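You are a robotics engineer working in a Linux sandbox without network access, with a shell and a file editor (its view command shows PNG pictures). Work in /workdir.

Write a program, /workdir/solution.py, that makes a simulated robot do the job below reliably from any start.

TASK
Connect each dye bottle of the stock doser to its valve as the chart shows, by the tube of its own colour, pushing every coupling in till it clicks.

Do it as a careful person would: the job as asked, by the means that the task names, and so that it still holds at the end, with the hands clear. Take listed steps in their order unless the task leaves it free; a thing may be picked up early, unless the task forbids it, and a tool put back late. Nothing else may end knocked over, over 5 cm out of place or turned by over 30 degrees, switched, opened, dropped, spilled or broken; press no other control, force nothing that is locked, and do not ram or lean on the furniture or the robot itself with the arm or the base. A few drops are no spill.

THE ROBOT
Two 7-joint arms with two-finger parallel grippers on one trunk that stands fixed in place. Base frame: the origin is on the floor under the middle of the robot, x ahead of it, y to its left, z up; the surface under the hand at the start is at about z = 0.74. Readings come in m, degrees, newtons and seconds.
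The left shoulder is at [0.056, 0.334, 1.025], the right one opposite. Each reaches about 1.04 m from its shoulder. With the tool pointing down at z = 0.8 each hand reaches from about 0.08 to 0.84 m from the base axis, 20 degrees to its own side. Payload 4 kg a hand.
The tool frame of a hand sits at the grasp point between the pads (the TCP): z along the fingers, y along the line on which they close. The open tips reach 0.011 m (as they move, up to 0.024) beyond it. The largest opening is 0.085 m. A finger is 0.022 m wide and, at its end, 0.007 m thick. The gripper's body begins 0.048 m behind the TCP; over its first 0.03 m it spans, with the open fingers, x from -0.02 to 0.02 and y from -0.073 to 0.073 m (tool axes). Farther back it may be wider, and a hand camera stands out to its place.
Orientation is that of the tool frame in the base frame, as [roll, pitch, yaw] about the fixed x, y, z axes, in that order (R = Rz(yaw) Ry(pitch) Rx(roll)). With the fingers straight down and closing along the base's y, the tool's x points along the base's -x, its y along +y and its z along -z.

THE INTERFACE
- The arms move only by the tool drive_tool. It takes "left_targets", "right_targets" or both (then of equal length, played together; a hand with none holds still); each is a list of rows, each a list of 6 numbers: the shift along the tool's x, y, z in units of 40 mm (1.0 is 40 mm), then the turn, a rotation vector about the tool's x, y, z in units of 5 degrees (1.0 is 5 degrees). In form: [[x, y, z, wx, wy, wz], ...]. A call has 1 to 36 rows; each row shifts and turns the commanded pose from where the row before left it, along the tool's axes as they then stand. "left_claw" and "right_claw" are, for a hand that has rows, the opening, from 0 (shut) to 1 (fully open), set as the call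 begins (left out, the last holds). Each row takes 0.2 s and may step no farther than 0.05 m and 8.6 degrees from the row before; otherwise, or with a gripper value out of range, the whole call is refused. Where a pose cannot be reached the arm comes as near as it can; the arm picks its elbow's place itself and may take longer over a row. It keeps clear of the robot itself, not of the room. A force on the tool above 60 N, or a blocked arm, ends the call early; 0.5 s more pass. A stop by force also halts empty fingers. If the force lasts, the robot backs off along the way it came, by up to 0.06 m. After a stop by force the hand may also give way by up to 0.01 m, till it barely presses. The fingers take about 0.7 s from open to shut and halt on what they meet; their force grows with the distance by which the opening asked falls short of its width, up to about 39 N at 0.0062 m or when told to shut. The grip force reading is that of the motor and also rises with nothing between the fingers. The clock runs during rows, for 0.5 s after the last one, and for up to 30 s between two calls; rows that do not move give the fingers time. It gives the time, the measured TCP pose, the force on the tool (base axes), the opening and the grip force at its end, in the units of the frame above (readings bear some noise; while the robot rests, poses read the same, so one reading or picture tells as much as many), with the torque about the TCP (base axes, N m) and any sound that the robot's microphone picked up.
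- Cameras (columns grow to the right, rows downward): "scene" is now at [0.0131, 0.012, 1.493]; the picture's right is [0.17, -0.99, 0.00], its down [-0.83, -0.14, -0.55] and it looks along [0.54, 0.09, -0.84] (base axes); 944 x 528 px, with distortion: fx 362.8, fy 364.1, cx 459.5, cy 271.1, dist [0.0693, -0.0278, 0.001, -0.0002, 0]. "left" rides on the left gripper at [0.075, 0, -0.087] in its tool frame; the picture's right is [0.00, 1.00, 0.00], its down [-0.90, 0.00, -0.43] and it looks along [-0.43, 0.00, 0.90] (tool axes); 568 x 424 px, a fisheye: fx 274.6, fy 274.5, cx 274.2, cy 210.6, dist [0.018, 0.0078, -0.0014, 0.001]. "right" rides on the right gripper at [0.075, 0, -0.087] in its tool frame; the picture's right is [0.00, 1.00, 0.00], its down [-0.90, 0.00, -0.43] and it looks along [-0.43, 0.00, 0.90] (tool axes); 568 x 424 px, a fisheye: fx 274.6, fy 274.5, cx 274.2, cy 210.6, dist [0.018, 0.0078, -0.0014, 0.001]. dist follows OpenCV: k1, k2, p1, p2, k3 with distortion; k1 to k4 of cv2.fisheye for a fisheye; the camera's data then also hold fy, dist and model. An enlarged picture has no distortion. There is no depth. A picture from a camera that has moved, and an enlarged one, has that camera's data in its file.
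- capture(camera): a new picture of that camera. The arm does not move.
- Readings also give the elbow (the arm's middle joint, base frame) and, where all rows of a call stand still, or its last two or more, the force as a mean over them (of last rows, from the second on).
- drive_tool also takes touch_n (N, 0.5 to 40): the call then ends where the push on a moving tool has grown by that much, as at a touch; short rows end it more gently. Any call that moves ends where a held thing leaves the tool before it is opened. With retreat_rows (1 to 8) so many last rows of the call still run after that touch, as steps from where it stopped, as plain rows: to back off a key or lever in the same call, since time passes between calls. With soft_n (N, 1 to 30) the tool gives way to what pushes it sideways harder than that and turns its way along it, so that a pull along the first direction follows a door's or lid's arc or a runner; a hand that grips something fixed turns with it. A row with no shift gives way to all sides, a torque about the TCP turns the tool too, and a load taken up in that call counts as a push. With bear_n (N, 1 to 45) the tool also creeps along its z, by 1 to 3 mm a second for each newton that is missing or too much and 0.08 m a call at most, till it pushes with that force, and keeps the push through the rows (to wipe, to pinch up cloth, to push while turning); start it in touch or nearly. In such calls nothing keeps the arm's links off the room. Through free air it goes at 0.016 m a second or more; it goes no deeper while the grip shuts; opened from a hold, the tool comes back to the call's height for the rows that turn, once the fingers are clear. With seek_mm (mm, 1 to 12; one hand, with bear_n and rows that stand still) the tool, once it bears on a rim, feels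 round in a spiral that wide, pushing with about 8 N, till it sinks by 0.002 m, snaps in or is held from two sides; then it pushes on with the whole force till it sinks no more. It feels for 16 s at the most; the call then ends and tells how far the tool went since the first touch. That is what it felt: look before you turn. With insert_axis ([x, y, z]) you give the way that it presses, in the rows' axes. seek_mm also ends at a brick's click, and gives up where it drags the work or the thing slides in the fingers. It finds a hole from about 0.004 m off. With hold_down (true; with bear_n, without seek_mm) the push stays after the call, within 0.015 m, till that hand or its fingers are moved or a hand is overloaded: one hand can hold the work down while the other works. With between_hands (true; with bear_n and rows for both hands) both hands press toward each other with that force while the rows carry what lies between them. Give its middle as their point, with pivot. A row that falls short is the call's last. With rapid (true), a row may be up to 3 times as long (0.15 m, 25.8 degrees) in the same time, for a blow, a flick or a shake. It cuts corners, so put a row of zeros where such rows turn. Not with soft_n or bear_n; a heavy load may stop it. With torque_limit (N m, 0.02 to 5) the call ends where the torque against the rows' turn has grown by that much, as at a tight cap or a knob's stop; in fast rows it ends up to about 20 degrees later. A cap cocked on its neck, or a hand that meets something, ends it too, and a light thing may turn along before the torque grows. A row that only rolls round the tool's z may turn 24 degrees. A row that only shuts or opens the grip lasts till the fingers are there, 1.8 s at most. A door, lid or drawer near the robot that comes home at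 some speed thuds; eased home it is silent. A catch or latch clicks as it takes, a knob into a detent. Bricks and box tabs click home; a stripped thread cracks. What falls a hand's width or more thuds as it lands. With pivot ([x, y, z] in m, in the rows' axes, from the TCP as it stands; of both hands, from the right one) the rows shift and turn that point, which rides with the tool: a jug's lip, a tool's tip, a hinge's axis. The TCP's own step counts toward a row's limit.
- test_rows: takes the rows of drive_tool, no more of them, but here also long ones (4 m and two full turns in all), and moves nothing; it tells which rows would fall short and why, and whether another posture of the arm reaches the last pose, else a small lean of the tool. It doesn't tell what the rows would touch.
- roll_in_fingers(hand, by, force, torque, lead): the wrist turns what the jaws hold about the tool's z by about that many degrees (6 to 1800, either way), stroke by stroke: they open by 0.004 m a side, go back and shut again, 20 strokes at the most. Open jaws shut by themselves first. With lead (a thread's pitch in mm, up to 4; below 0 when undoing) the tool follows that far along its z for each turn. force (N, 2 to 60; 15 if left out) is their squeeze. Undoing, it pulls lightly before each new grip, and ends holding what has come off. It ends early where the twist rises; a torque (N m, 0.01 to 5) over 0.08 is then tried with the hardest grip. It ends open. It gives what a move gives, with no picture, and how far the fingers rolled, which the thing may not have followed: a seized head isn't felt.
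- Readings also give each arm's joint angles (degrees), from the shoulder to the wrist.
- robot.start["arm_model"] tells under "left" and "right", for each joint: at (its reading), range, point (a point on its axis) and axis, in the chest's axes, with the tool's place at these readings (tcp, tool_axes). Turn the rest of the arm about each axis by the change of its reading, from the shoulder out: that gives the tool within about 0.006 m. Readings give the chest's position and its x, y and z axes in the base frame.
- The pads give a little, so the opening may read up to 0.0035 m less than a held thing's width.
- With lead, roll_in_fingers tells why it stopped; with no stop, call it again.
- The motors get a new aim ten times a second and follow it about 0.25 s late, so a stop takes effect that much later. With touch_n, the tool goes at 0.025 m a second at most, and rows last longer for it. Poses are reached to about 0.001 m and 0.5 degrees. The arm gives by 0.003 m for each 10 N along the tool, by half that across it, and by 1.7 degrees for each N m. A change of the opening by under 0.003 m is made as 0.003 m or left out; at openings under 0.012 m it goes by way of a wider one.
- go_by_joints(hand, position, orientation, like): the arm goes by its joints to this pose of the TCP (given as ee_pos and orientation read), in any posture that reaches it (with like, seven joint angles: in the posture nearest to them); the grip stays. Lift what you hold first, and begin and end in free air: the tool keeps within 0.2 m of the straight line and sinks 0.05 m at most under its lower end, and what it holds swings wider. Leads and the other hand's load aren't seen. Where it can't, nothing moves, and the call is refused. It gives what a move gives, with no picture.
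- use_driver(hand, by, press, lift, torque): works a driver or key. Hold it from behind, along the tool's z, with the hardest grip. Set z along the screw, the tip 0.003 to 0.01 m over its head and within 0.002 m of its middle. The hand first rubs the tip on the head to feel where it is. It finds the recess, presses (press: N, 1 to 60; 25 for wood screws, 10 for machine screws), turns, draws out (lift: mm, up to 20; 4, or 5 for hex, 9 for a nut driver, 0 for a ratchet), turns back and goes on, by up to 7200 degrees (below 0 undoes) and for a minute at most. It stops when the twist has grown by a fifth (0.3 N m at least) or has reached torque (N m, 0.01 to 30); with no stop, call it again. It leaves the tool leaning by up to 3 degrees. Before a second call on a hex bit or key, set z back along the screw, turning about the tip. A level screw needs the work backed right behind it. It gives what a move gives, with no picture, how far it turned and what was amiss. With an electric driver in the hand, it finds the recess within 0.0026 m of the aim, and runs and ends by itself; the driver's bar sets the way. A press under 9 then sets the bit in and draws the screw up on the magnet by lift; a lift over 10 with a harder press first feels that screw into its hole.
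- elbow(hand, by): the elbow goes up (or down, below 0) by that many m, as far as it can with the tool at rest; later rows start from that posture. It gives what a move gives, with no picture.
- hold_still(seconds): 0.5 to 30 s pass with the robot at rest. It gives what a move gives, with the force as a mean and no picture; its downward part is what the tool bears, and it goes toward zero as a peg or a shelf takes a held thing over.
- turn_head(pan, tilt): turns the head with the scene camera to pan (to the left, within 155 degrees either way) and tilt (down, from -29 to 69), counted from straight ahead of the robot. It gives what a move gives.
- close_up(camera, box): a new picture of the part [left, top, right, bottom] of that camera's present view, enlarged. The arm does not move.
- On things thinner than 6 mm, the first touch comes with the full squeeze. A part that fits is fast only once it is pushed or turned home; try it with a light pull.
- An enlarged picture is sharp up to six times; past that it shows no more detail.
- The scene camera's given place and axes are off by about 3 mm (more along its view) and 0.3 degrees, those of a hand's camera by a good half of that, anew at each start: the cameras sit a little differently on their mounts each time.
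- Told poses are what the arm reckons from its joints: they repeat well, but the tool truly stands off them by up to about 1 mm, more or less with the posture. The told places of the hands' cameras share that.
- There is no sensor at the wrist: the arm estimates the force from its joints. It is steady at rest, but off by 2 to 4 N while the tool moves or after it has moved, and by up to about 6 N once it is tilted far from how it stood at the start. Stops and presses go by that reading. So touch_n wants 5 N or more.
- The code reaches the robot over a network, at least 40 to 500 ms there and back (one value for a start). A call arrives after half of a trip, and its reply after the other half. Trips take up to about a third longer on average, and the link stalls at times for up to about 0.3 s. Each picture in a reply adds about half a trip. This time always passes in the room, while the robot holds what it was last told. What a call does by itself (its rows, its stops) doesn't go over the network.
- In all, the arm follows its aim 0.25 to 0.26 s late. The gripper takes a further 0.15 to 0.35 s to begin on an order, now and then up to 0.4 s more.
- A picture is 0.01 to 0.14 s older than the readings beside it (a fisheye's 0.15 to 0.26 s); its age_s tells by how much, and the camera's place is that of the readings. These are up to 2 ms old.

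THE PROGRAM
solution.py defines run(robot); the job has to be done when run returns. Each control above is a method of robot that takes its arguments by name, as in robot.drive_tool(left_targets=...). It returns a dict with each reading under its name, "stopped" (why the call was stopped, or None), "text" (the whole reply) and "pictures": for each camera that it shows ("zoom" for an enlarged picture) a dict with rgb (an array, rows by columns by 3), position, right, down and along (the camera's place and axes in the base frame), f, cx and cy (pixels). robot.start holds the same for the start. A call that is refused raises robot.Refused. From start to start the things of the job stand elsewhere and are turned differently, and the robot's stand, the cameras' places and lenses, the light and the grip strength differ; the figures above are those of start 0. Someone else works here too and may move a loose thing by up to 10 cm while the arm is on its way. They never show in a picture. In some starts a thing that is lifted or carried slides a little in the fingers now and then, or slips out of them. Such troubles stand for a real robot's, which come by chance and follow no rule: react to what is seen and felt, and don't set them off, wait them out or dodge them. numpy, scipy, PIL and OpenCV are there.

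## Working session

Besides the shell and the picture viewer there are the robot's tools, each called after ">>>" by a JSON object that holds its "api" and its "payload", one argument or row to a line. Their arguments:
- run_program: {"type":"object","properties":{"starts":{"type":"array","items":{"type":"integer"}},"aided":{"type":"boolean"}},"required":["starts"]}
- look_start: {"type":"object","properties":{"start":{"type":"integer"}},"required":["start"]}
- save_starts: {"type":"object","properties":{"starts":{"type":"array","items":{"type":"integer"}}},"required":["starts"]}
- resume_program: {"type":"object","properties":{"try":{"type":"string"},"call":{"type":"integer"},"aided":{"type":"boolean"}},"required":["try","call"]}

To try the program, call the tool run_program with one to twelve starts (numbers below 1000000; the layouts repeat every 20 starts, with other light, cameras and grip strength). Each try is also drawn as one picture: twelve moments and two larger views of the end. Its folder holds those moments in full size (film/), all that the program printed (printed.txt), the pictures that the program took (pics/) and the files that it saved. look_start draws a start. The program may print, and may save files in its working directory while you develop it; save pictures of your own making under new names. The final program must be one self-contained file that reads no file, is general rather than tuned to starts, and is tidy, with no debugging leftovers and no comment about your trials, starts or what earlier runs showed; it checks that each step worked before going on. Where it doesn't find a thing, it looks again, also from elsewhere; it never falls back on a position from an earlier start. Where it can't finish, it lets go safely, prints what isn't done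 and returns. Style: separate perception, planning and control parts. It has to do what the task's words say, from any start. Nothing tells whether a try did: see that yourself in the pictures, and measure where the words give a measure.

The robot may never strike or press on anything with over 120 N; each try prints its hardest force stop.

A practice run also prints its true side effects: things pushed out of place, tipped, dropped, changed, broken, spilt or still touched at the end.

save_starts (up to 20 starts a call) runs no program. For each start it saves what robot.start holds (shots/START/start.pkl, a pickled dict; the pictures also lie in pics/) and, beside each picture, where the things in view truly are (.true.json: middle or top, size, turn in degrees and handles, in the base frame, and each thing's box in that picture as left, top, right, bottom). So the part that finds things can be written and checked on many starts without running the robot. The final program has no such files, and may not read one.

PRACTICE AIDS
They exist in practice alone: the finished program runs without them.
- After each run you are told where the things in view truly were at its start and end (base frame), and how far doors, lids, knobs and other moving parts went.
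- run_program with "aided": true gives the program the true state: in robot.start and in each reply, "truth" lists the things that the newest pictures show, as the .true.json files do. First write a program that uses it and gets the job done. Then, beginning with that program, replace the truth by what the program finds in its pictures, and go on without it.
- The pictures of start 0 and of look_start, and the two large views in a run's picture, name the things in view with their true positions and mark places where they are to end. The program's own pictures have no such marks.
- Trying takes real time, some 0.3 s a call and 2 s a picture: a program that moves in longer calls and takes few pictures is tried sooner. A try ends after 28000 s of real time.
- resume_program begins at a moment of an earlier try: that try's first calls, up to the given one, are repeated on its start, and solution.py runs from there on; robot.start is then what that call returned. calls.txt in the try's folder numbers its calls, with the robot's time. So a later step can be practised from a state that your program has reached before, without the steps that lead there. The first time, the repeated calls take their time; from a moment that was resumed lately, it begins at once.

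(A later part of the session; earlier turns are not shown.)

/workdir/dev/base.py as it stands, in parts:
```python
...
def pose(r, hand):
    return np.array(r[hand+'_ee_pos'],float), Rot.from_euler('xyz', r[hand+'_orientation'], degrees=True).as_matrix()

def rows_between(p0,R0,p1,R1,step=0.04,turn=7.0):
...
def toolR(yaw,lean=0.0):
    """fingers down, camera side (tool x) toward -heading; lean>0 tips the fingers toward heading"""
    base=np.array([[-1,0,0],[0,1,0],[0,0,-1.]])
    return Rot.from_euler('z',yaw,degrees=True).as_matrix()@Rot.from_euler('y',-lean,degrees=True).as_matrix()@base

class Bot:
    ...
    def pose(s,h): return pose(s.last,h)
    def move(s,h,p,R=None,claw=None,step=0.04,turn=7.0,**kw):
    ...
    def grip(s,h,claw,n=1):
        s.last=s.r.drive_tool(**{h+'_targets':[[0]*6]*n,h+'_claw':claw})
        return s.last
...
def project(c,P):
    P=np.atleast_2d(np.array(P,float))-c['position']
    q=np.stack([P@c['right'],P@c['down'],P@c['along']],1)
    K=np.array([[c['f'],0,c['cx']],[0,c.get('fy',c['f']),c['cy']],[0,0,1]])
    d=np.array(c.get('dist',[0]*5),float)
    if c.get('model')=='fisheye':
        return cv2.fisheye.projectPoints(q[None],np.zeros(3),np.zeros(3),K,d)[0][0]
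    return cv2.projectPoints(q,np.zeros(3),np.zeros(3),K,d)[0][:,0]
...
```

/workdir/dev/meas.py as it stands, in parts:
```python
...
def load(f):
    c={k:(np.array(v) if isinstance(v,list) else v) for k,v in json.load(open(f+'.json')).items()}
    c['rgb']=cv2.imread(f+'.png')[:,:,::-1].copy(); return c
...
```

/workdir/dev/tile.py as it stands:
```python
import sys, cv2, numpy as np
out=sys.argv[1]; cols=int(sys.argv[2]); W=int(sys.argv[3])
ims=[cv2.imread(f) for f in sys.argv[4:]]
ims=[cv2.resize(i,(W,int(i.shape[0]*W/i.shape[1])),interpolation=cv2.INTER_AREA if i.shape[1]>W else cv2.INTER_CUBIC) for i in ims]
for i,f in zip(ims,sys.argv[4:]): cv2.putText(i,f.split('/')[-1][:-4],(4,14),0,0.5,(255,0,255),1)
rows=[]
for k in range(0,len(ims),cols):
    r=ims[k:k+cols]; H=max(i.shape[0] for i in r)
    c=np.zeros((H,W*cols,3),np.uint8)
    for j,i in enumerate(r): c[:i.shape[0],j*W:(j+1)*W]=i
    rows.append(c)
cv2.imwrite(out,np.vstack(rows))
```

View /workdir/view/t.png

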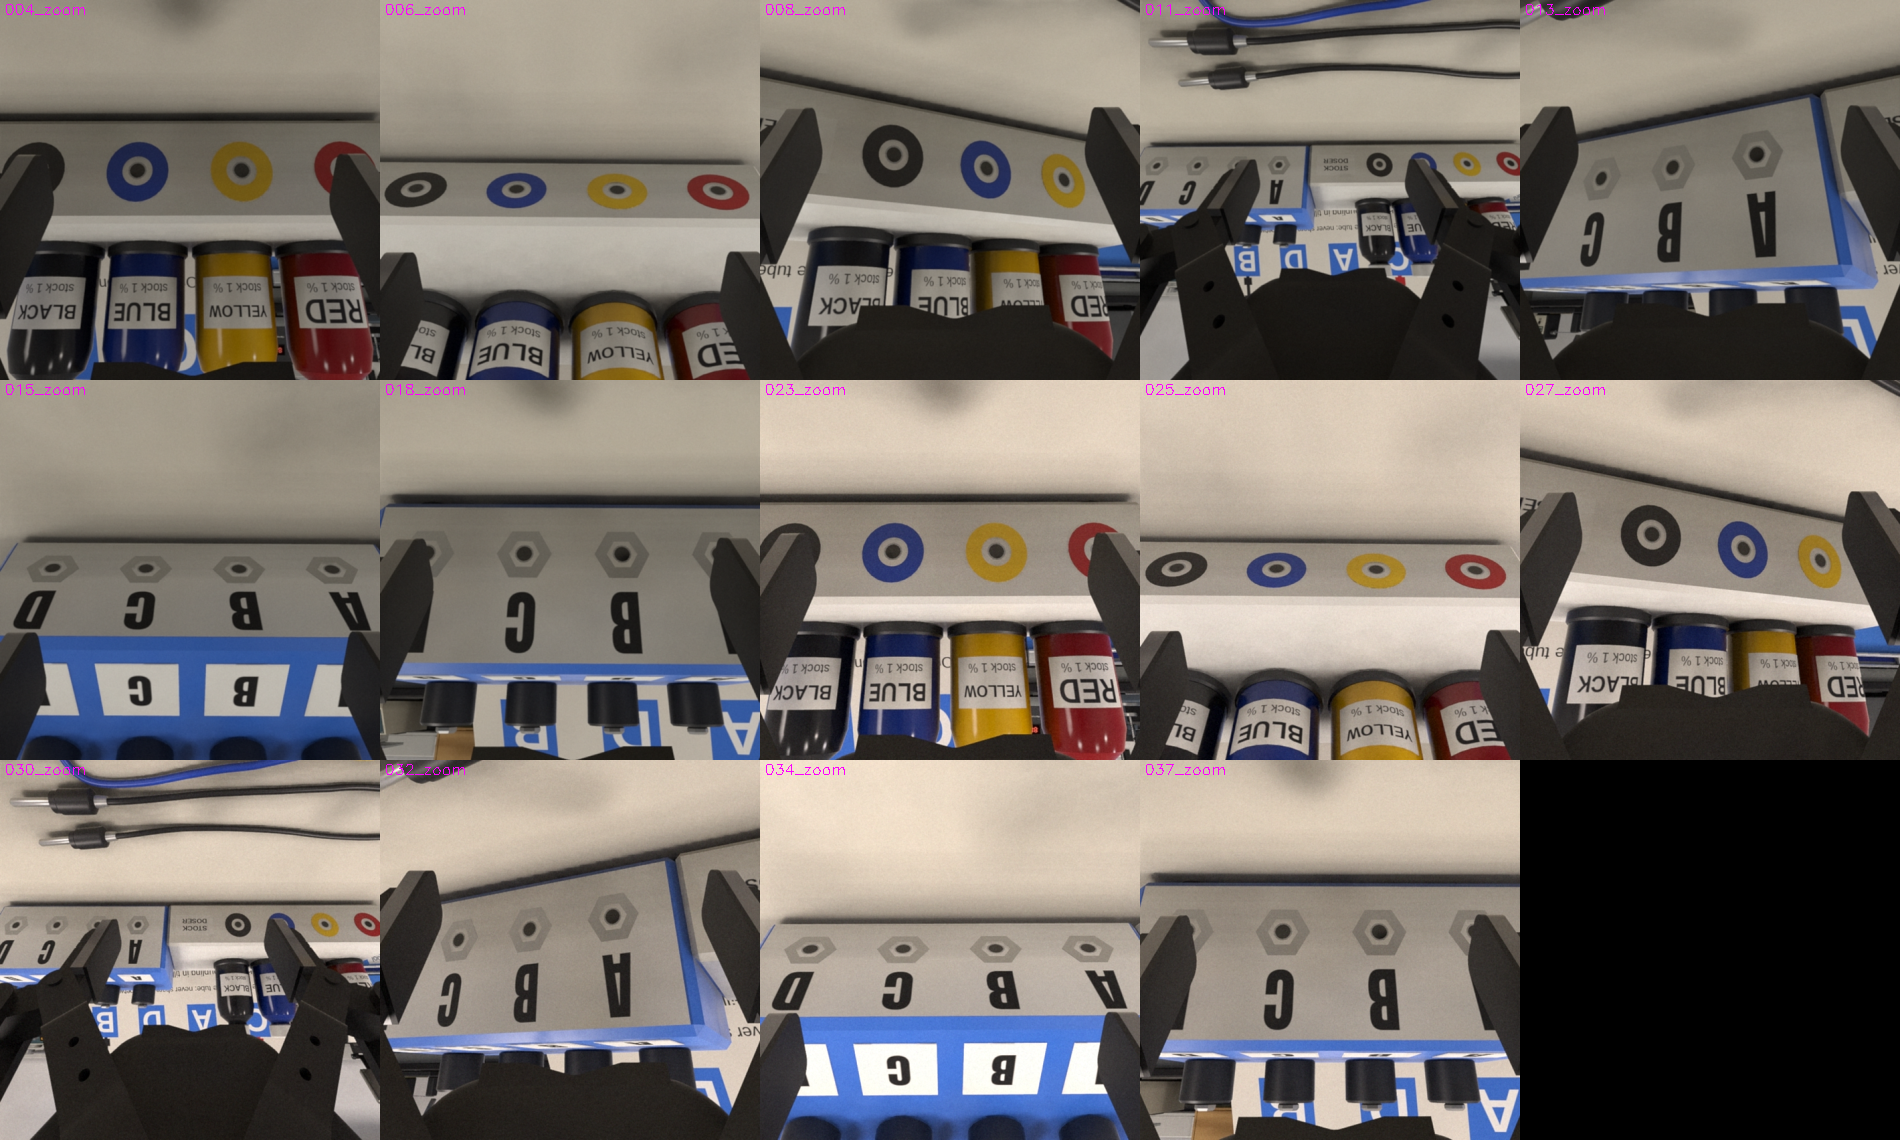

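```bash
cd /workdir; cat > dev/tri.py <<'E'
import sys; sys.path.insert(0,'dev')
from meas import *; from base import project
import glob
from scipy.optimize import least_squares
C=np.array([0.666,-0.004,0.74]); a=np.radians(-6); n=np.array([np.cos(a),np.sin(a),0]); l=np.array([-n[1],n[0],0]); F=C-0.06*n; Z=np.array([0,0,1.])
S=[0.213,0.161,0.108,0.056,-0.065,-0.113,-0.161,-0.209]
fs=sorted(glob.glob('runs/004_start0/pics/*zoom.png'))
for grp in (fs[:7],fs[7:]):
    obs={i:[] for i in range(8)}
    for f in grp:
        c=load(f[:-4]); g=c['rgb'].astype(np.float32).mean(2)
        for i,s in enumerate(S):
            P=F+l*s+Z*0.032
            if (P-c['position'])@c['along']<0.02: continue
            u,v=project(c,P)[0]; d=(P-c['position'])@c['along']; r=c['f']*0.0065/d
            if not(r<u<567-r and r<v<567-r): continue
            u0,v0=int(u-r),int(v-r); w=cv2.GaussianBlur(g,(0,0),1)[v0:int(v+r)+1,u0:int(u+r)+1]
            th=(w.min()+np.percentile(w,85))/2
            k,lab,st,ce=cv2.connectedComponentsWithStats((w<th).astype(np.uint8))
            ok=[j for j in range(1,k) if st[j,0]>0 and st[j,1]>0 and st[j,0]+st[j,2]<w.shape[1] and st[j,1]+st[j,3]<w.shape[0] and st[j,4]>15]
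            if ok:
                j=ok[0]; obs[i].append((c,ce[j]+[u0,v0],st[j,2]*d/c['f']))
    for i,o in obs.items():
        r=least_squares(lambda x:np.concatenate([project(c,F+l*x[0]+n*x[1]+Z*x[2])[0]-uv for c,uv,_ in o]),[S[i],0,0.032],loss='soft_l1')
        print(i,len(o),r.x.round(4),np.abs(r.fun).max().round(1),np.round(np.median([x[2] for x in o]),4))
E
python3 dev/tri.py
```

```text
0 2 [ 0.2118 -0.0027  0.033 ] 0.9 0.008
1 4 [ 0.1603 -0.002   0.0323] 3.4 0.0079
2 3 [ 0.1079 -0.0019  0.0321] 4.6 0.0077
3 3 [ 0.0558 -0.0028  0.0329] 1.8 0.0076
4 1 [-0.0627  0.0005  0.0316] 0.0 0.0072
5 2 [-0.1108 -0.0028  0.0326] 4.5 0.0075
6 4 [-0.1595 -0.0012  0.0318] 4.6 0.008
7 3 [-0.2068 -0.0046  0.0339] 3.5 0.008Traceback (most recent call last):
  File "/workdir/dev/tri.py", line 24, in <module>
    r=least_squares(lambda x:np.concatenate([project(c,F+l*x[0]+n*x[1]+Z*x[2])[0]-uv for c,uv,_ in o]),[S[i],0,0.032],loss='soft_l1')
    return func(*args, **kwargs)
    vector_fun = VectorFunction(
        fun_wrapped,
    ...<6 lines>...
        workers=workers
    )
    self._update_fun()
    ~~~~~~~~~~~~~~~~^^
    self.f = self.fun_wrapped(xp_copy(self.x))
             ~~~~~~~~~~~~~~~~^^^^^^^^^^^^^^^^^
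    return np.atleast_1d(self.fun(x))
                         ~~~~~~~~^^^
    return self.f(x, *self.args, **self.kwargs)
           ~~~~~~^^^^^^^^^^^^^^^^^^^^^^^^^^^^^^
  File "/workdir/dev/tri.py", line 24, in <lambda>
    r=least_squares(lambda x:np.concatenate([project(c,F+l*x[0]+n*x[1]+Z*x[2])[0]-uv for c,uv,_ in o]),[S[i],0,0.032],loss='soft_l1')
                             ~~~~~~~~~~~~~~^^^^^^^^^^^^^^^^^^^^^^^^^^^^^^^^^^^^^^^^^^^^^^^^^^^^^^^^^^^
ValueError: need at least one array to concatenate
```

```bash
cd /workdir; cat > dev/tri.py <<'E'
import sys; sys.path.insert(0,'dev')
from meas import *; from base import project, Rot
import glob
from scipy.optimize import least_squares
C=np.array([0.666,-0.004,0.74]); a=np.radians(-6); n=np.array([np.cos(a),np.sin(a),0]); l=np.array([-n[1],n[0],0]); F=C-0.06*n; Z=np.array([0,0,1.])
S=[0.213,0.161,0.108,0.056,-0.065,-0.113,-0.161,-0.209]
fs=sorted(glob.glob('runs/004_start0/pics/*zoom.png'))
obs=[];tiles=[]
for h,grp in enumerate((fs[:7],fs[7:])):
    for f in grp:
        c=load(f[:-4]); g=c['rgb'].astype(np.float32).mean(2)
        for i,s in enumerate(S):
            P=F+l*s+Z*0.032
            if (P-c['position'])@c['along']<0.02: continue
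            u,v=project(c,P)[0]
            if not(15<u<553 and 15<v<553): continue
            a_=np.arange(-60,61)*0.0002; A,B=np.meshgrid(a_,a_)
            uv=project(c,(P+A[...,None]*l+B[...,None]*Z).reshape(-1,3)).reshape(121,121,2).astype(np.float32)
            w=cv2.remap(g,uv[...,0],uv[...,1],cv2.INTER_LINEAR)
            rr=np.hypot(*np.meshgrid(np.arange(-30,31),np.arange(-30,31)))
            tpl=np.where(rr<19,0,1).astype(np.float32); m=cv2.matchTemplate(w,cv2.GaussianBlur(tpl,(0,0),2),cv2.TM_CCOEFF_NORMED)
            j=np.unravel_index(m.argmax(),m.shape)
            if m.max()>0.75:
                obs.append((h,i,c,project(c,P+(j[1]-30)*0.0002*l+(j[0]-30)*0.0002*Z)[0]))
def res(x):
    out=[]
    for h,i,c,uv in obs:
        Rc=np.stack([c['right'],c['down'],c['along']],1); d=x[24+6*h:30+6*h]
        R2=Rc@Rot.from_rotvec(d[3:]).as_matrix(); c2=dict(c,position=c['position']+Rc@d[:3],right=R2[:,0],down=R2[:,1],along=R2[:,2])
        P=F+l*x[3*i]+n*x[3*i+1]+Z*x[3*i+2]
        out+=list((project(c2,P)[0]-uv)*((P-c['position'])@c['along'])/c['f']/0.0003)
    d=x[24:].reshape(2,6); return np.r_[out,(d/[.002,.002,.002,.003,.003,.003]).ravel()]
r=least_squares(res,np.r_[np.array([[s,0,0.032] for s in S]).ravel(),np.zeros(12)],loss='soft_l1',x_scale=0.001)
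print(len(obs)); print(r.x[:24].reshape(8,3).round(4)); print(r.x[24:].reshape(2,6).round(4)); print((r.fun*0.3).round(1))
E
python3 dev/tri.py
```

```text
47
[[ 2.102e-01  2.500e-03  3.620e-02]
 [ 1.589e-01  2.200e-03  3.590e-02]
 [ 1.068e-01  1.800e-03  3.600e-02]
 [ 5.490e-02  1.300e-03  3.590e-02]
 [-6.460e-02  1.000e-03  3.560e-02]
 [-1.126e-01  2.000e-04  3.590e-02]
 [-1.605e-01 -4.000e-04  3.600e-02]
 [-2.083e-01 -9.000e-04  3.620e-02]]
[[ 0.0004  0.005   0.0008  0.0012 -0.0087  0.0069]
 [-0.0001  0.0029 -0.0026 -0.0034  0.0036  0.0009]]
[-1.2  0.3 -1.   0.7  0.4  0.7  0.5  0.8  0.4  1.   0.4  1.1  0.2 -0.6
 -0.2 -0.5 -0.3 -0.3  0.  -0.   0.  -0.3 -0.2 -0.3 -0.6 -0.2 -0.4 -0.1
 -0.2 -0.1 -0.4 -0.6 -0.1 -0.2  0.1 -0.1  0.6  0.1  0.3  0.1  0.   0.2
  0.2  0.3 -0.1 -0.1  0.4  0.   0.5 -0.1  0.8 -0.3 -0.7 -0.5 -0.3 -0.6
 -0.5 -0.6 -0.7 -0.7 -0.   0.1  0.2  0.2  0.5  0.2 -0.1  1.1  0.3  0.7
  0.2  0.3  0.1  0.1  0.2  0.1  0.   0.   0.   0.   0.1 -0.1 -0.   0.2
  0.1 -0.  -0.2 -0.3 -0.3 -0.4 -0.3  0.2 -0.2  0.2  0.1  0.7  0.1  0.1
 -0.9  0.7 -0.   0.4 -0.4 -0.3  0.4  0.1]
```

```bash
cd /workdir; cat >> dev/base.py <<'E'
def brief(r,h,tag=''):
    ex=[l for l in r['text'].split('\n') if not l.startswith(('left','right','chest','head','time'))]
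    print(tag,r['time_s'],r[h+'_ee_pos'],r[h+'_orientation'],'F',r[h+'_contact_force'],'M',r[h+'_moment'],'w',r[h+'_width'],r[h+'_grip_force'],r['stopped'],ex)
E
cat dev/base.py > solution.py; cat >> solution.py <<'E'

def run(robot):
    b=Bot(robot)
    C=np.array([0.666,-0.004,0.74]); a=np.radians(-5.6); n=np.array([np.cos(a),np.sin(a),0]); l=np.array([-n[1],n[0],0]); F=C-0.06*n; Z=np.array([0,0,1.])
    h='right'; L=12
    b.move('left',[0.35,0.45,1.1],toolR(0))
    hd=-90; d=np.array([np.cos(np.radians(hd)),np.sin(np.radians(hd)),0])
    G=np.array([0.485,-0.078,0.7485])-0.013*d
    R=toolR(hd,L); off=0.019
    P=G-R[:,2]*off
    r=b.move(h,P+Z*0.06,R,claw=0.35); brief(r,h,'above')
    robot.capture(camera=h)
    robot.close_up(camera=h,box=[194,170,354,330])
    r=b.move(h,P+Z*0.008,R); brief(r,h,'near')
    r=b.move(h,P-Z*0.004,R,touch_n=5,step=0.002); brief(r,h,'touch')
    r=b.grip(h,0.35,3); brief(r,h,'still')
    r=b.move(h,P,R); brief(r,h,'at')
    r=b.grip(h,0); brief(r,h,'shut')
    robot.capture(camera=h)
    robot.close_up(camera=h,box=[194,200,354,360])
    r=b.move(h,P+Z*0.06,R); brief(r,h,'lift')
    robot.close_up(camera=h,box=[194,200,354,360])
    S=F-l*0.1126+Z*0.035
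    R=toolR(-5.6,L); P=S-n*0.046-R[:,2]*off
    r=b.move(h,P-n*0.04+Z*0.03,R); brief(r,h,'pre')
    robot.capture(camera=h)
    r=b.move(h,P-n*0.012,R); brief(r,h,'pre')
    robot.capture(camera=h)
    robot.close_up(camera=h,box=[194,200,354,360])
    robot.capture(camera='scene')
    print([t for t in r['truth'] if 'black' in t['name']])
E
```

```text
(no output)
```

>>> {"api": "run_program", "payload": {
  "starts": [0],
  "aided": true
}}

```text
start 0: the program ran to its end; ended at 20 s after 19 calls; force stops 0; side effects: sd black tube a is still touched; picture: runs/005_start0/film.png
truly, at the start (base frame, m): red dosing tube middle [0.332, 0.046, 0.743]; red coupling middle [0.301, 0.202, 0.748], turned 80.0 degrees; red coupling middle [0.335, 0.205, 0.748], turned 77.0 degrees; yellow dosing tube middle [0.409, 0.043, 0.744]; yellow coupling middle [0.414, -0.119, 0.748], turned 45.0 degrees; yellow coupling middle [0.365, -0.109, 0.748], turned -22.0 degrees; blue dosing tube middle [0.418, 0.063, 0.746]; blue coupling middle [0.382, 0.219, 0.748], turned -25.0 degrees; blue coupling middle [0.44, 0.222, 0.748], turned -29.0 degrees; black dosing tube middle [0.483, 0.082, 0.743]; black coupling middle [0.485, -0.078, 0.748], turned -17.0 degrees; black coupling middle [0.451, -0.072, 0.748], turned -136.0 degrees; stock doser middle [0.666, -0.004, 0.812], turned -96.0 degrees
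truly, at the end (base frame, m): red dosing tube middle [0.332, 0.046, 0.743]; red coupling middle [0.301, 0.202, 0.748], turned 80.0 degrees; red coupling middle [0.335, 0.205, 0.748], turned 77.0 degrees; yellow dosing tube middle [0.409, 0.043, 0.744]; yellow coupling middle [0.413, -0.119, 0.748], turned 39.0 degrees; yellow coupling middle [0.365, -0.109, 0.748], turned -24.0 degrees; blue dosing tube middle [0.418, 0.063, 0.747]; blue coupling middle [0.381, 0.219, 0.749], turned 3.0 degrees; blue coupling middle [0.439, 0.222, 0.749], turned -4.0 degrees; black dosing tube middle [0.464, 0.003, 0.749]; black coupling middle [0.551, -0.105, 0.776], turned -112.0 degrees; black coupling middle [0.458, -0.143, 0.749], turned 1.0 degrees; stock doser middle [0.666, -0.004, 0.812], turned -96.0 degrees; tube chart middle [0.884, -0.053, 0.873], turned -86.0 degrees
above 5.1 [0.4849, -0.0608, 0.8267] [179.8, 12.2, 89.9] F [0.8, 1.2, 0.5] M [-0.11, 0.09, -0.04] w 0.03 0.1 None []
near 6.6 [0.4847, -0.0611, 0.7751] [-180.0, 11.8, 90.1] F [-0.2, 4.9, 1.0] M [-0.7, -0.13, 0.06] w 0.03 0.0 None []
touch 8.7 [0.485, -0.0607, 0.7653] [180.0, 11.7, 90.1] F [-1.0, 3.3, 3.7] M [-0.59, -0.07, 0.1] w 0.03 0.0 None []
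still 9.9 [0.485, -0.0607, 0.7653] [180.0, 11.7, 90.1] F [-1.1, 3.2, 3.5] M [-0.59, -0.07, 0.11] w 0.03 0.0 None []
at 10.9 [0.485, -0.0605, 0.7654] [179.9, 12.1, 90.1] F [-0.1, 4.7, 1.9] M [-0.55, -0.04, 0.08] w 0.03 0.0 None []
shut 12.3 [0.4846, -0.0606, 0.7662] [179.9, 12.3, 90.1] F [-1.3, 4.8, 3.6] M [-0.64, -0.06, 0.06] w 0.0168 38.3 None []
lift 13.9 [0.4845, -0.0618, 0.8256] [-179.8, 12.0, 89.7] F [0.0, 0.9, -1.1] M [-0.21, 0.02, 0.0] w 0.0168 38.5 None []
pre 17.4 [0.5075, -0.1016, 0.8238] [-180.0, 12.1, 174.3] F [-1.4, 3.1, -0.7] M [-0.45, -0.24, -0.03] w 0.0168 38.8 None []
pre 18.7 [0.5333, -0.1031, 0.7936] [-180.0, 11.9, 174.8] F [-0.9, 1.8, -0.2] M [-0.25, -0.21, 0.03] w 0.0168 39.3 None []
[{'name': 'black dosing tube', 'centre': [0.464, 0.003, 0.749], 'corners': [[0.454, -0.113, 0.748], [0.52, -0.102, 0.776], [0.489, 0.114, 0.743], [0.459, 0.104, 0.742]], 'top_z': 0.776}, {'name': 'black coupling', 'centre': [0.551, -0.105, 0.776], 'size': [0.017, 0.017, 0.066], 'yaw': -113.0, 'tilt': 90, 'foot_top_z': [0.767, 0.785]}, {'name': 'black coupling', 'centre': [0.458, -0.143, 0.749], 'size': [0.017, 0.017, 0.066], 'yaw': 1.0, 'tilt': 90, 'foot_top_z': [0.74, 0.757]}]
```

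```bash
cd /workdir; d=$(ls -d runs/* | tail -1); head -5 $d/printed.txt; cat $d/calls.txt | tail -3; python3 dev/tile.py view/t.png 3 600 $(ls $d/pics/*.png | tail -n +4)
```

```text
above 5.1 [0.4849, -0.0608, 0.8267] [179.8, 12.2, 89.9] F [0.8, 1.2, 0.5] M [-0.11, 0.09, -0.04] w 0.03 0.1 None []
near 6.6 [0.4847, -0.0611, 0.7751] [-180.0, 11.8, 90.1] F [-0.2, 4.9, 1.0] M [-0.7, -0.13, 0.06] w 0.03 0.0 None []
touch 8.7 [0.485, -0.0607, 0.7653] [180.0, 11.7, 90.1] F [-1.0, 3.3, 3.7] M [-0.59, -0.07, 0.1] w 0.03 0.0 None []
still 9.9 [0.485, -0.0607, 0.7653] [180.0, 11.7, 90.1] F [-1.1, 3.2, 3.5] M [-0.59, -0.07, 0.11] w 0.03 0.0 None []
at 10.9 [0.485, -0.0605, 0.7654] [179.9, 12.1, 90.1] F [-0.1, 4.7, 1.9] M [-0.55, -0.04, 0.08] w 0.03 0.0 None []
17 18.9 s capture
18 19.1 s close_up
19 19.4 s capture
```

View /workdir/view/t.png

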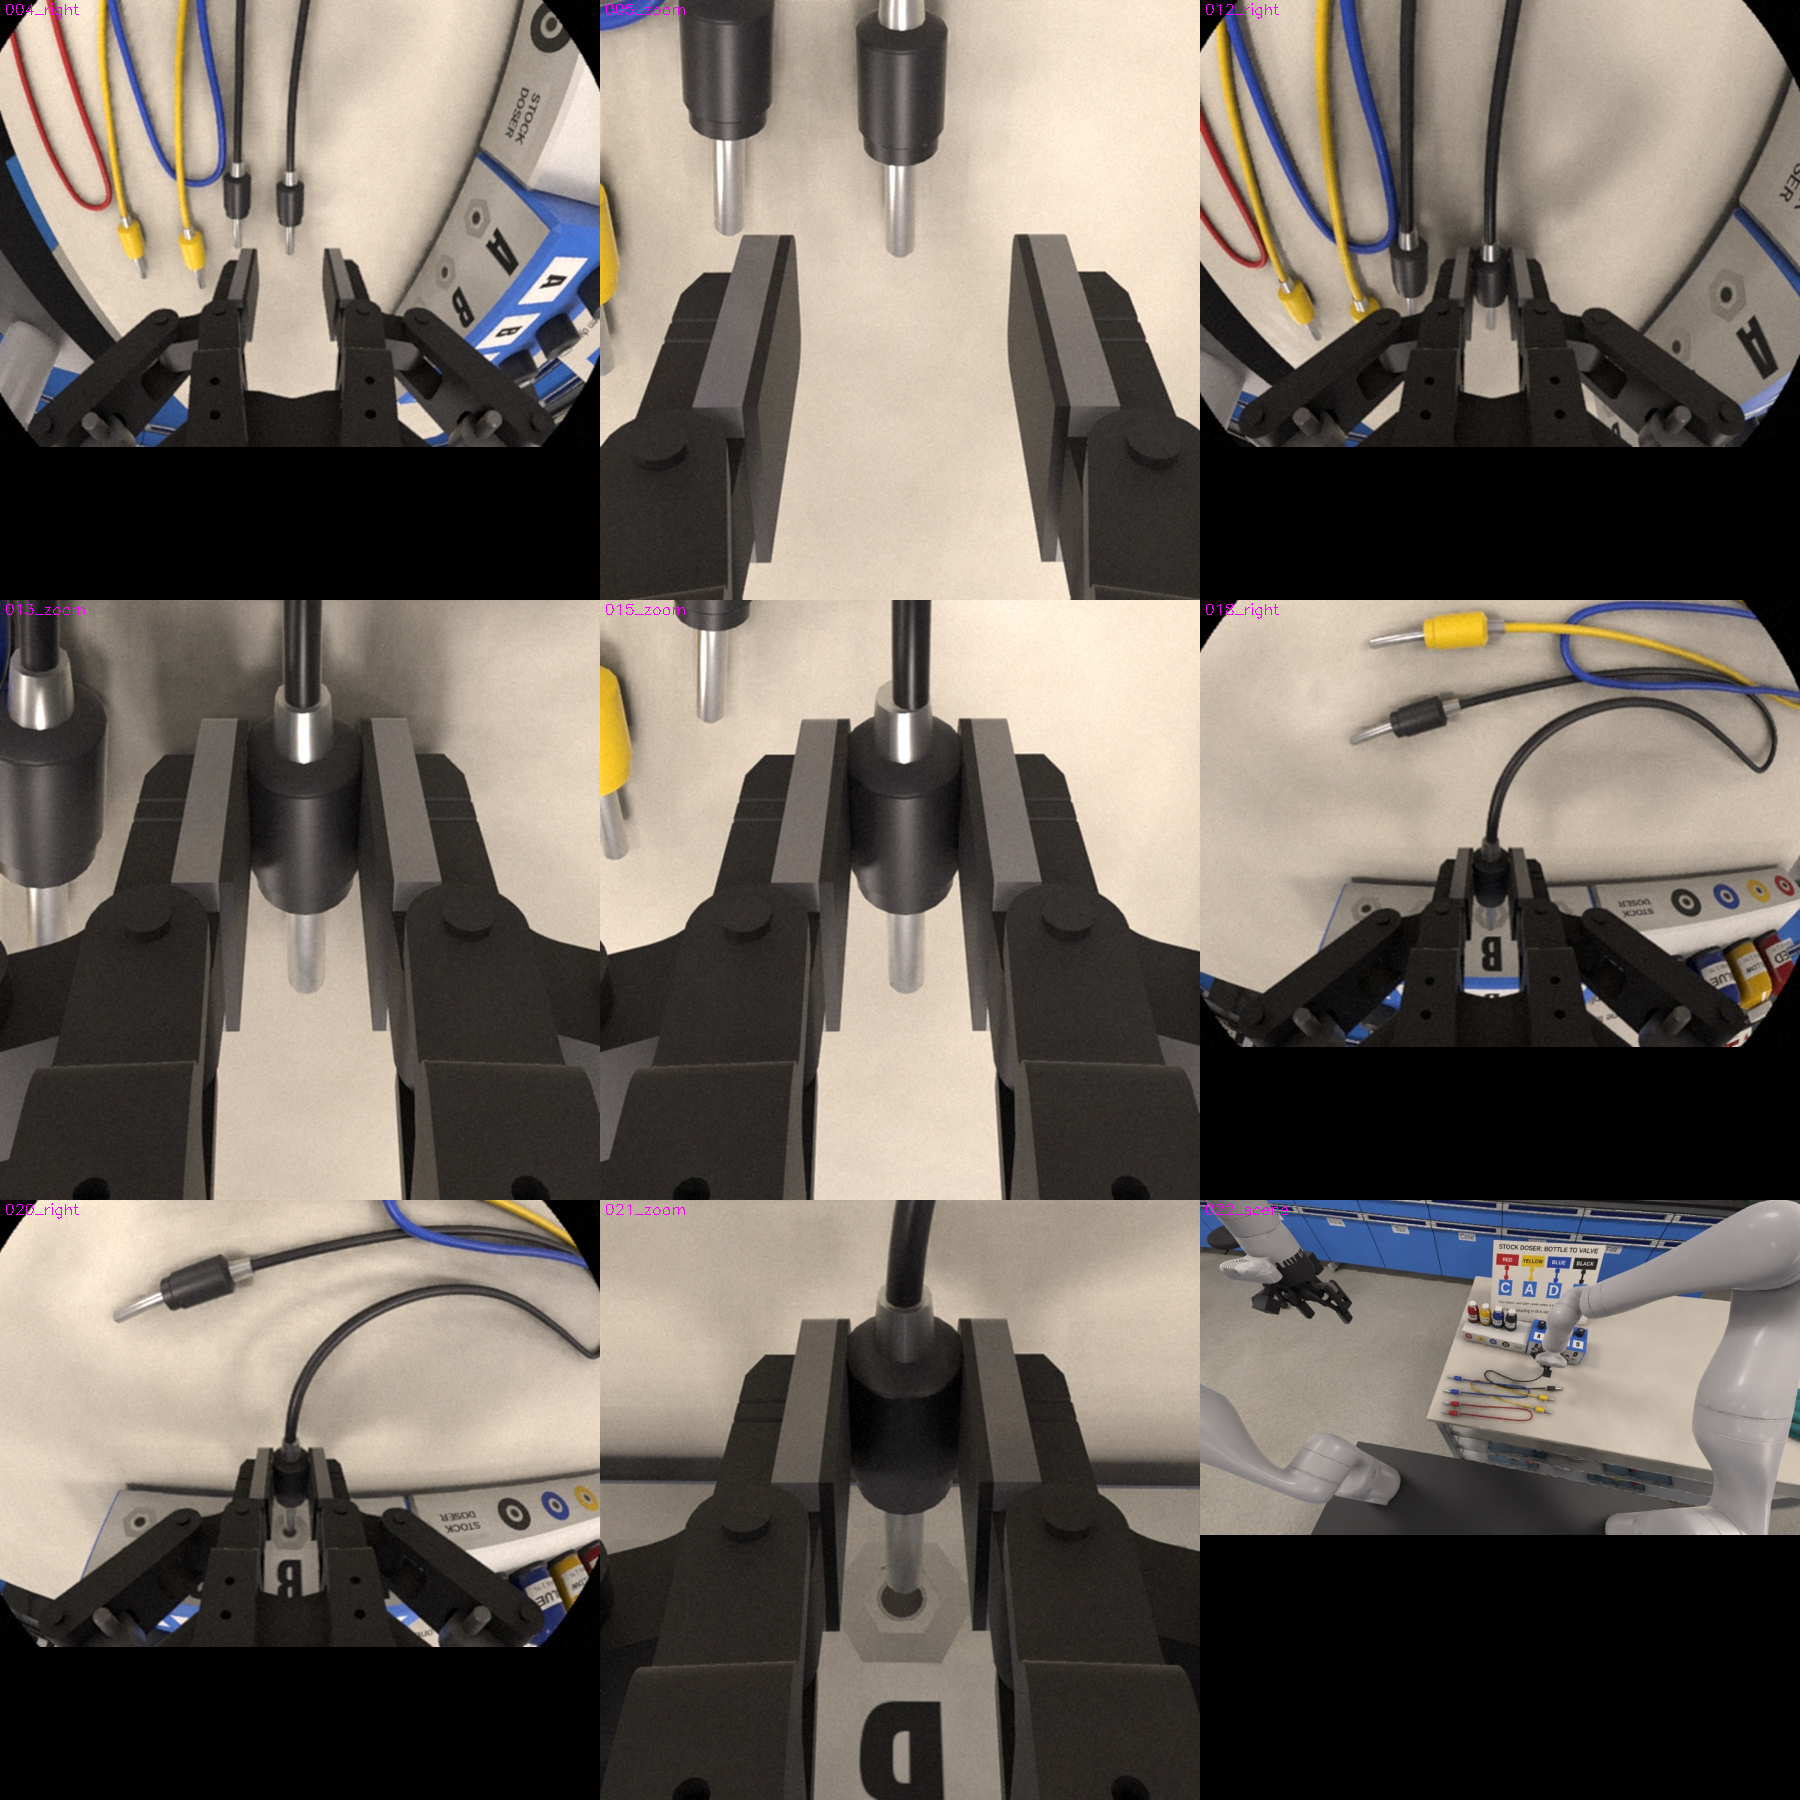

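```bash
cd /workdir; cat dev/base.py > solution.py; cat >> solution.py <<'E'

def run(robot):
    b=Bot(robot)
    C=np.array([0.666,-0.004,0.74]); a=np.radians(-5.6); n=np.array([np.cos(a),np.sin(a),0]); l=np.array([-n[1],n[0],0]); F=C-0.06*n; Z=np.array([0,0,1.])
    h='right'; L=12
    p,R=b.pose(h)
    for k in range(9):
        r=robot.drive_tool(right_targets=[list(map(float,R.T@n*0.005/0.04))+[0,0,0]],touch_n=25); b.last=r; brief(r,h,'push')
        if k in (2,): robot.close_up(camera=h,box=[194,200,354,360])
        if r['stopped']: break
    robot.close_up(camera=h,box=[194,200,354,360])
    r=robot.drive_tool(right_targets=[[0]*6]*5,bear_n=25,insert_axis=list(map(float,R.T@n))); b.last=r; brief(r,h,'bear')
    robot.close_up(camera=h,box=[194,200,354,360])
    print([t for t in r['truth'] if 'black c' in t['name'] or 'doser' in t['name']])
E
```

```text
(no output)
```

>>> {"api": "resume_program", "payload": {
  "try": "005_start0",
  "call": 19,
  "aided": true
}}

```text
start 0: the program ran to its end; ended at 30 s after 13 calls; force stops 0; side effects: sd black tube a is still touched; picture: runs/006_start0/film.png
truly, at the start (base frame, m): red dosing tube middle [0.332, 0.046, 0.743]; red coupling middle [0.301, 0.202, 0.748], turned 80.0 degrees; red coupling middle [0.335, 0.205, 0.748], turned 77.0 degrees; yellow dosing tube middle [0.409, 0.043, 0.744]; yellow coupling middle [0.414, -0.119, 0.748], turned 45.0 degrees; yellow coupling middle [0.365, -0.109, 0.748], turned -22.0 degrees; blue dosing tube middle [0.418, 0.063, 0.746]; blue coupling middle [0.382, 0.219, 0.748], turned -25.0 degrees; blue coupling middle [0.44, 0.222, 0.748], turned -29.0 degrees; black dosing tube middle [0.483, 0.082, 0.743]; black coupling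 middle [0.485, -0.078, 0.748], turned -17.0 degrees; black coupling middle [0.451, -0.072, 0.748], turned -136.0 degrees; stock doser middle [0.666, -0.004, 0.812], turned -96.0 degrees
truly, at the end (base frame, m): red dosing tube middle [0.332, 0.046, 0.743]; red coupling middle [0.301, 0.202, 0.748], turned 80.0 degrees; red coupling middle [0.335, 0.205, 0.748], turned 77.0 degrees; yellow dosing tube middle [0.409, 0.043, 0.744]; yellow coupling middle [0.413, -0.119, 0.748], turned 33.0 degrees; yellow coupling middle [0.365, -0.109, 0.748], turned -25.0 degrees; blue dosing tube middle [0.418, 0.063, 0.747]; blue coupling middle [0.381, 0.219, 0.749], turned 1.0 degrees; blue coupling middle [0.439, 0.222, 0.749], turned -4.0 degrees; black dosing tube middle [0.476, -0.001, 0.749]; black coupling middle [0.59, -0.109, 0.773], turned 130.0 degrees; black coupling middle [0.459, -0.146, 0.749], turned 1.0 degrees; stock doser middle [0.666, -0.004, 0.812], turned -96.0 degrees; tube chart middle [0.884, -0.053, 0.873], turned -86.0 degrees
push 20.4 [0.5377, -0.104, 0.7939] [-180.0, 11.9, 174.7] F [-0.1, 2.1, -0.2] M [-0.39, -0.1, -0.04] w 0.0168 38.6 None []
push 21.4 [0.5431, -0.1045, 0.7936] [-180.0, 11.9, 174.8] F [-0.6, 2.8, 0.0] M [-0.45, -0.12, -0.02] w 0.0168 38.5 None []
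push 22.2 [0.5469, -0.1051, 0.7916] [-179.9, 11.4, 174.7] F [-0.7, 4.5, -5.1] M [-0.64, 0.89, -0.07] w 0.0168 39.0 None []
push 23.4 [0.5522, -0.1056, 0.792] [-179.9, 11.5, 174.6] F [-2.0, 2.6, -3.2] M [-0.66, 0.08, -0.19] w 0.0168 38.8 None []
push 24.2 [0.5537, -0.1057, 0.7921] [-179.8, 11.1, 174.8] F [-7.6, 2.7, -1.0] M [-0.62, 0.26, -0.21] w 0.0168 38.7 None []
push 25.1 [0.5592, -0.1063, 0.7915] [-179.7, 11.5, 174.8] F [-6.4, 2.3, -3.5] M [-0.7, 0.19, -0.23] w 0.0168 38.8 None []
push 25.9 [0.5601, -0.1064, 0.7916] [-179.7, 11.1, 174.8] F [-15.0, 2.3, 0.5] M [-0.68, 0.08, -0.27] w 0.0168 39.2 None []
push 26.8 [0.5604, -0.1063, 0.7918] [-179.4, 10.7, 174.8] F [-23.9, 1.0, 3.5] M [-0.66, 0.13, -0.33] w 0.0168 38.5 None []
push 27.7 [0.5725, -0.1076, 0.791] [-179.8, 10.8, 174.8] F [-10.0, 2.3, -4.5] M [-0.45, 0.12, -0.05] w 0.0168 38.5 None ['heard: snap']
bear 29.6 [0.5736, -0.1075, 0.7911] [-179.5, 10.3, 174.9] F [-25.5, 0.3, 1.9] M [-0.45, 0.17, -0.18] w 0.0168 39.0 None []
[{'name': 'black coupling', 'centre': [0.59, -0.109, 0.773], 'size': [0.017, 0.017, 0.066], 'yaw': 130.0, 'tilt': 90, 'foot_top_z': [0.764, 0.782]}, {'name': 'black coupling', 'centre': [0.459, -0.146, 0.749], 'size': [0.017, 0.017, 0.066], 'yaw': 1.0, 'tilt': 90, 'foot_top_z': [0.74, 0.757]}, {'name': 'stock doser', 'centre': [0.666, -0.004, 0.812], 'size': [0.48, 0.12, 0.144], 'yaw': -96.0, 'tilt': 0, 'foot_top_z': [0.74, 0.884]}]
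```

```bash
cd /workdir; d=$(ls -d runs/* | tail -1); echo $d; python3 dev/tile.py view/t.png 3 500 $(ls $d/pics/*zoom.png | tail -n 3)
```

```text
runs/006_start0
```

View /workdir/view/t.png

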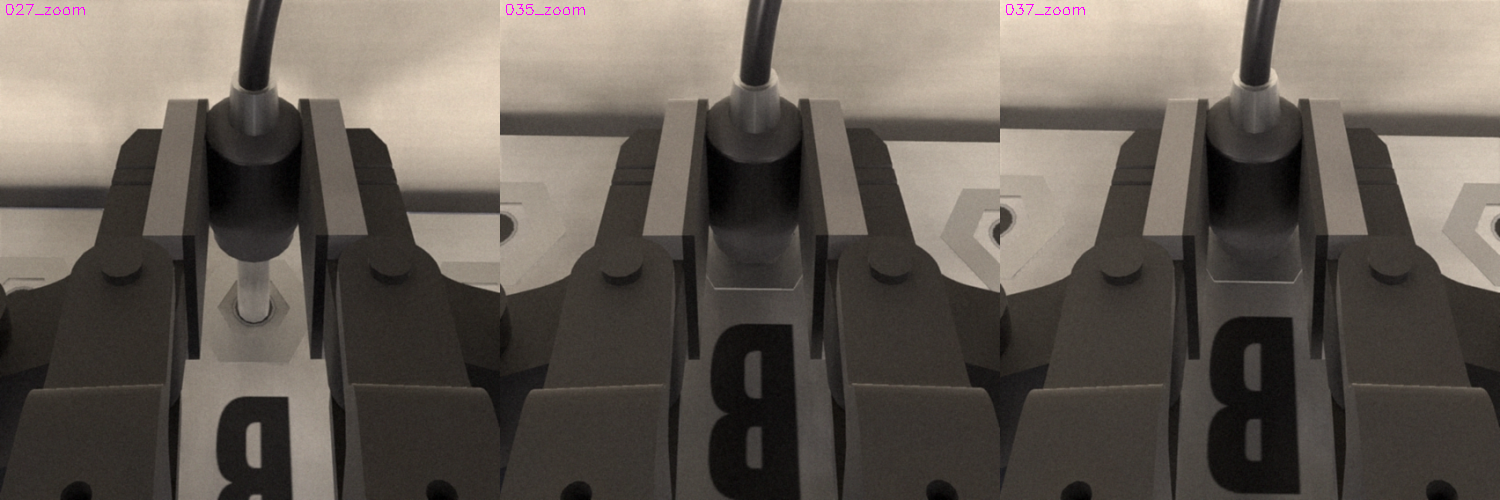

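```bash
cd /workdir; cat dev/base.py > solution.py; cat >> solution.py <<'E'

def longrows(poses):
    rows=[]
    for (p0,R0),(p1,R1) in zip(poses,poses[1:]): rows+=rows_between(p0,R0,p1,R1,1.0,60)
    return rows
def run(robot):
    b=Bot(robot); Z=np.array([0,0,1.])
    b.move('left',[0.35,0.45,1.1],toolR(0)); r=b.move('right',[0.35,-0.45,1.1],toolR(0))
    first=True
    for h,sg in (('right',1),):
      for x,y in [(0.25,0.1),(0.25,0.25),(0.35,0.05),(0.35,0.2),(0.45,0.1),(0.45,0.22),(0.55,0.15)]:
        for hd in (60,90,110):
            P=np.array([x,y*sg,0.767]); R=toolR(hd*sg,14)
            rows=longrows([b.pose(h),(P+Z*0.08,R),(P,R),(P+Z*0.06,R),(np.array([0.6,-0.2*sg,0.79]),toolR(0,14))])
            r=robot.test_rows(**{h+'_targets':rows})
            if first: print({k:v for k,v in r.items() if k not in('truth',)}); first=False
            print(h,x,y,hd,len(rows),r['text'])
    b.move('right',[0.45,-0.08,0.95],toolR(-90,0),claw=0.3)
    for yaw,pos in ((-60,[0.40,0.06,0.95]),):
        pass
    b.move('right',[0.45,-0.08,0.95],toolR(0,0),claw=0.3)
    b.move('left',[0.40,0.10,0.97],toolR(-70,55))
    r=robot.capture(camera='left'); brief(r,'left'); brief(r,'right')
    robot.close_up(camera='left',box=[160,60,400,330])
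    b.move('right',[0.45,-0.08,0.95],toolR(-90,0))
    b.move('right',[0.45,-0.08,0.95],toolR(-90,0))
    r=robot.capture(camera='left'); brief(r,'right')
    robot.close_up(camera='left',box=[160,60,400,330])
    robot.capture(camera='scene')
E
```

```text
(no output)
```

>>> {"api": "run_program", "payload": {
  "starts": [0],
  "aided": true
}}

```text
start 0: the program crashed; ended at 19 s after 27 calls; force stops 0; side effects: none; picture: runs/007_start0/film.png
truly, at the start (base frame, m): red dosing tube middle [0.332, 0.046, 0.743]; red coupling middle [0.301, 0.202, 0.748], turned 80.0 degrees; red coupling middle [0.335, 0.205, 0.748], turned 77.0 degrees; yellow dosing tube middle [0.409, 0.043, 0.744]; yellow coupling middle [0.414, -0.119, 0.748], turned 45.0 degrees; yellow coupling middle [0.365, -0.109, 0.748], turned -22.0 degrees; blue dosing tube middle [0.418, 0.063, 0.746]; blue coupling middle [0.382, 0.219, 0.748], turned -25.0 degrees; blue coupling middle [0.44, 0.222, 0.748], turned -29.0 degrees; black dosing tube middle [0.483, 0.082, 0.743]; black coupling middle [0.485, -0.078, 0.748], turned -17.0 degrees; black coupling middle [0.451, -0.072, 0.748], turned -136.0 degrees; stock doser middle [0.666, -0.004, 0.812], turned -96.0 degrees
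truly, at the end (base frame, m): red dosing tube middle [0.332, 0.046, 0.743]; red coupling middle [0.301, 0.202, 0.748], turned 80.0 degrees; red coupling middle [0.335, 0.205, 0.748], turned 77.0 degrees; yellow dosing tube middle [0.409, 0.043, 0.744]; yellow coupling middle [0.414, -0.119, 0.748], turned 45.0 degrees; yellow coupling middle [0.365, -0.109, 0.748], turned -22.0 degrees; blue dosing tube middle [0.418, 0.063, 0.746]; blue coupling middle [0.382, 0.219, 0.748], turned -25.0 degrees; blue coupling middle [0.44, 0.222, 0.748], turned -29.0 degrees; black dosing tube middle [0.483, 0.082, 0.743]; black coupling middle [0.485, -0.078, 0.748], turned -17.0 degrees; black coupling middle [0.451, -0.072, 0.748], turned -136.0 degrees; stock doser middle [0.666, -0.004, 0.812], turned -96.0 degrees; tube chart middle [0.884, -0.053, 0.873], turned -86.0 degrees
ow is in reach
right 0.25 0.25 90 6 every row is in reach
right 0.25 0.25 110 6 every row is in reach
right 0.35 0.05 60 6 every row is in reach
right 0.35 0.05 90 6 every row is in reach
right 0.35 0.05 110 6 right hand would fall short: row 2, 3, 4 (row 2: joint 7 at its end (1 is at the shoulder); short by 0.013 m and 2.0 degrees; another posture of the arm reaches the last pose)
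right 0.35 0.2 60 6 every row is in reach
right 0.35 0.2 90 6 every row is in reach
right 0.35 0.2 110 6 right hand would fall short: row 2, 3, 4, 5 (row 2: joint 7 at its end (1 is at the shoulder); short by 0.045 m and 7.0 degrees; another posture of the arm reaches the last pose)
right 0.45 0.1 60 6 every row is in reach
right 0.45 0.1 90 6 every row is in reach
right 0.45 0.1 110 6 right hand would fall short: row 2, 3, 4, 5 (row 2: joint 7 at its end (1 is at the shoulder); short by 0.093 m and 17.0 degrees; another posture of the arm reaches the last pose)
right 0.45 0.22 60 6 every row is in reach
right 0.45 0.22 90 6 right hand would fall short: row 2, 3, 4 (row 2: joint 7 at its end (1 is at the shoulder); short by 0.023 m and 3.0 degrees; another posture of the arm reaches the last pose)
right 0.45 0.22 110 6 right hand would fall short: row 2, 3, 4, 5 (row 2: joint 7 at its end (1 is at the shoulder); short by 0.123 m and 19.0 degrees; another posture of the arm reaches the last pose)
right 0.55 0.15 60 6 every row is in reach
right 0.55 0.15 90 6 right hand would fall short: row 2, 3, 4, 5 (row 2: joint 7 at its end (1 is at the shoulder); short by 0.091 m and 12.0 degrees; another posture of the arm reaches the last pose)
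right 0.55 0.15 110 6 right hand would fall short: row 2, 3, 4, 5 (row 2: joint 7 at its end (1 is at the shoulder); short by 0.176 m and 29.0 degrees; another posture of the arm reaches the last pose)
Traceback (most recent call last):
  File "solution.py", line 79, in run
    r=robot.capture(camera='left'); brief(r,'left'); brief(r,'right')
                                    ~~~~~^^^^^^^^^^
  File "solution.py", line 56, in brief
    print(tag,r['time_s'],r[h+'_ee_pos'],r[h+'_orientation'],'F',r[h+'_contact_force'],'M',r[h+'_moment'],'w',r[h+'_width'],r[h+'_grip_force'],r['stopped'],ex)
              ~^^^^^^^^^^
KeyError: 'time_s'
```

```bash
cd /workdir; d=$(ls -d runs/* | tail -1); echo $d; cat $d/printed.txt | head -12 | cut -c1-600; python3 dev/tile.py view/t.png 2 800 $(ls $d/pics/*.png | tail -n 5 | head -4)
```

```text
runs/007_start0
{'stopped': None, 'text': 'every row is in reach', 'every row is in reach': '', 'pictures': {}}
right 0.25 0.1 60 6 every row is in reach
right 0.25 0.1 90 6 every row is in reach
right 0.25 0.1 110 6 every row is in reach
right 0.25 0.25 60 6 every row is in reach
right 0.25 0.25 90 6 every row is in reach
right 0.25 0.25 110 6 every row is in reach
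right 0.35 0.05 60 6 every row is in reach
right 0.35 0.05 90 6 every row is in reach
right 0.35 0.05 110 6 right hand would fall short: row 2, 3, 4 (row 2: joint 7 at its end (1 is at the shoulder); short by 0.013 m and 2.0 degrees; another posture of the arm reaches the last pose)
right 0.35 0.2 60 6 every row is in reach
right 0.35 0.2 90 6 every row is in reach
```

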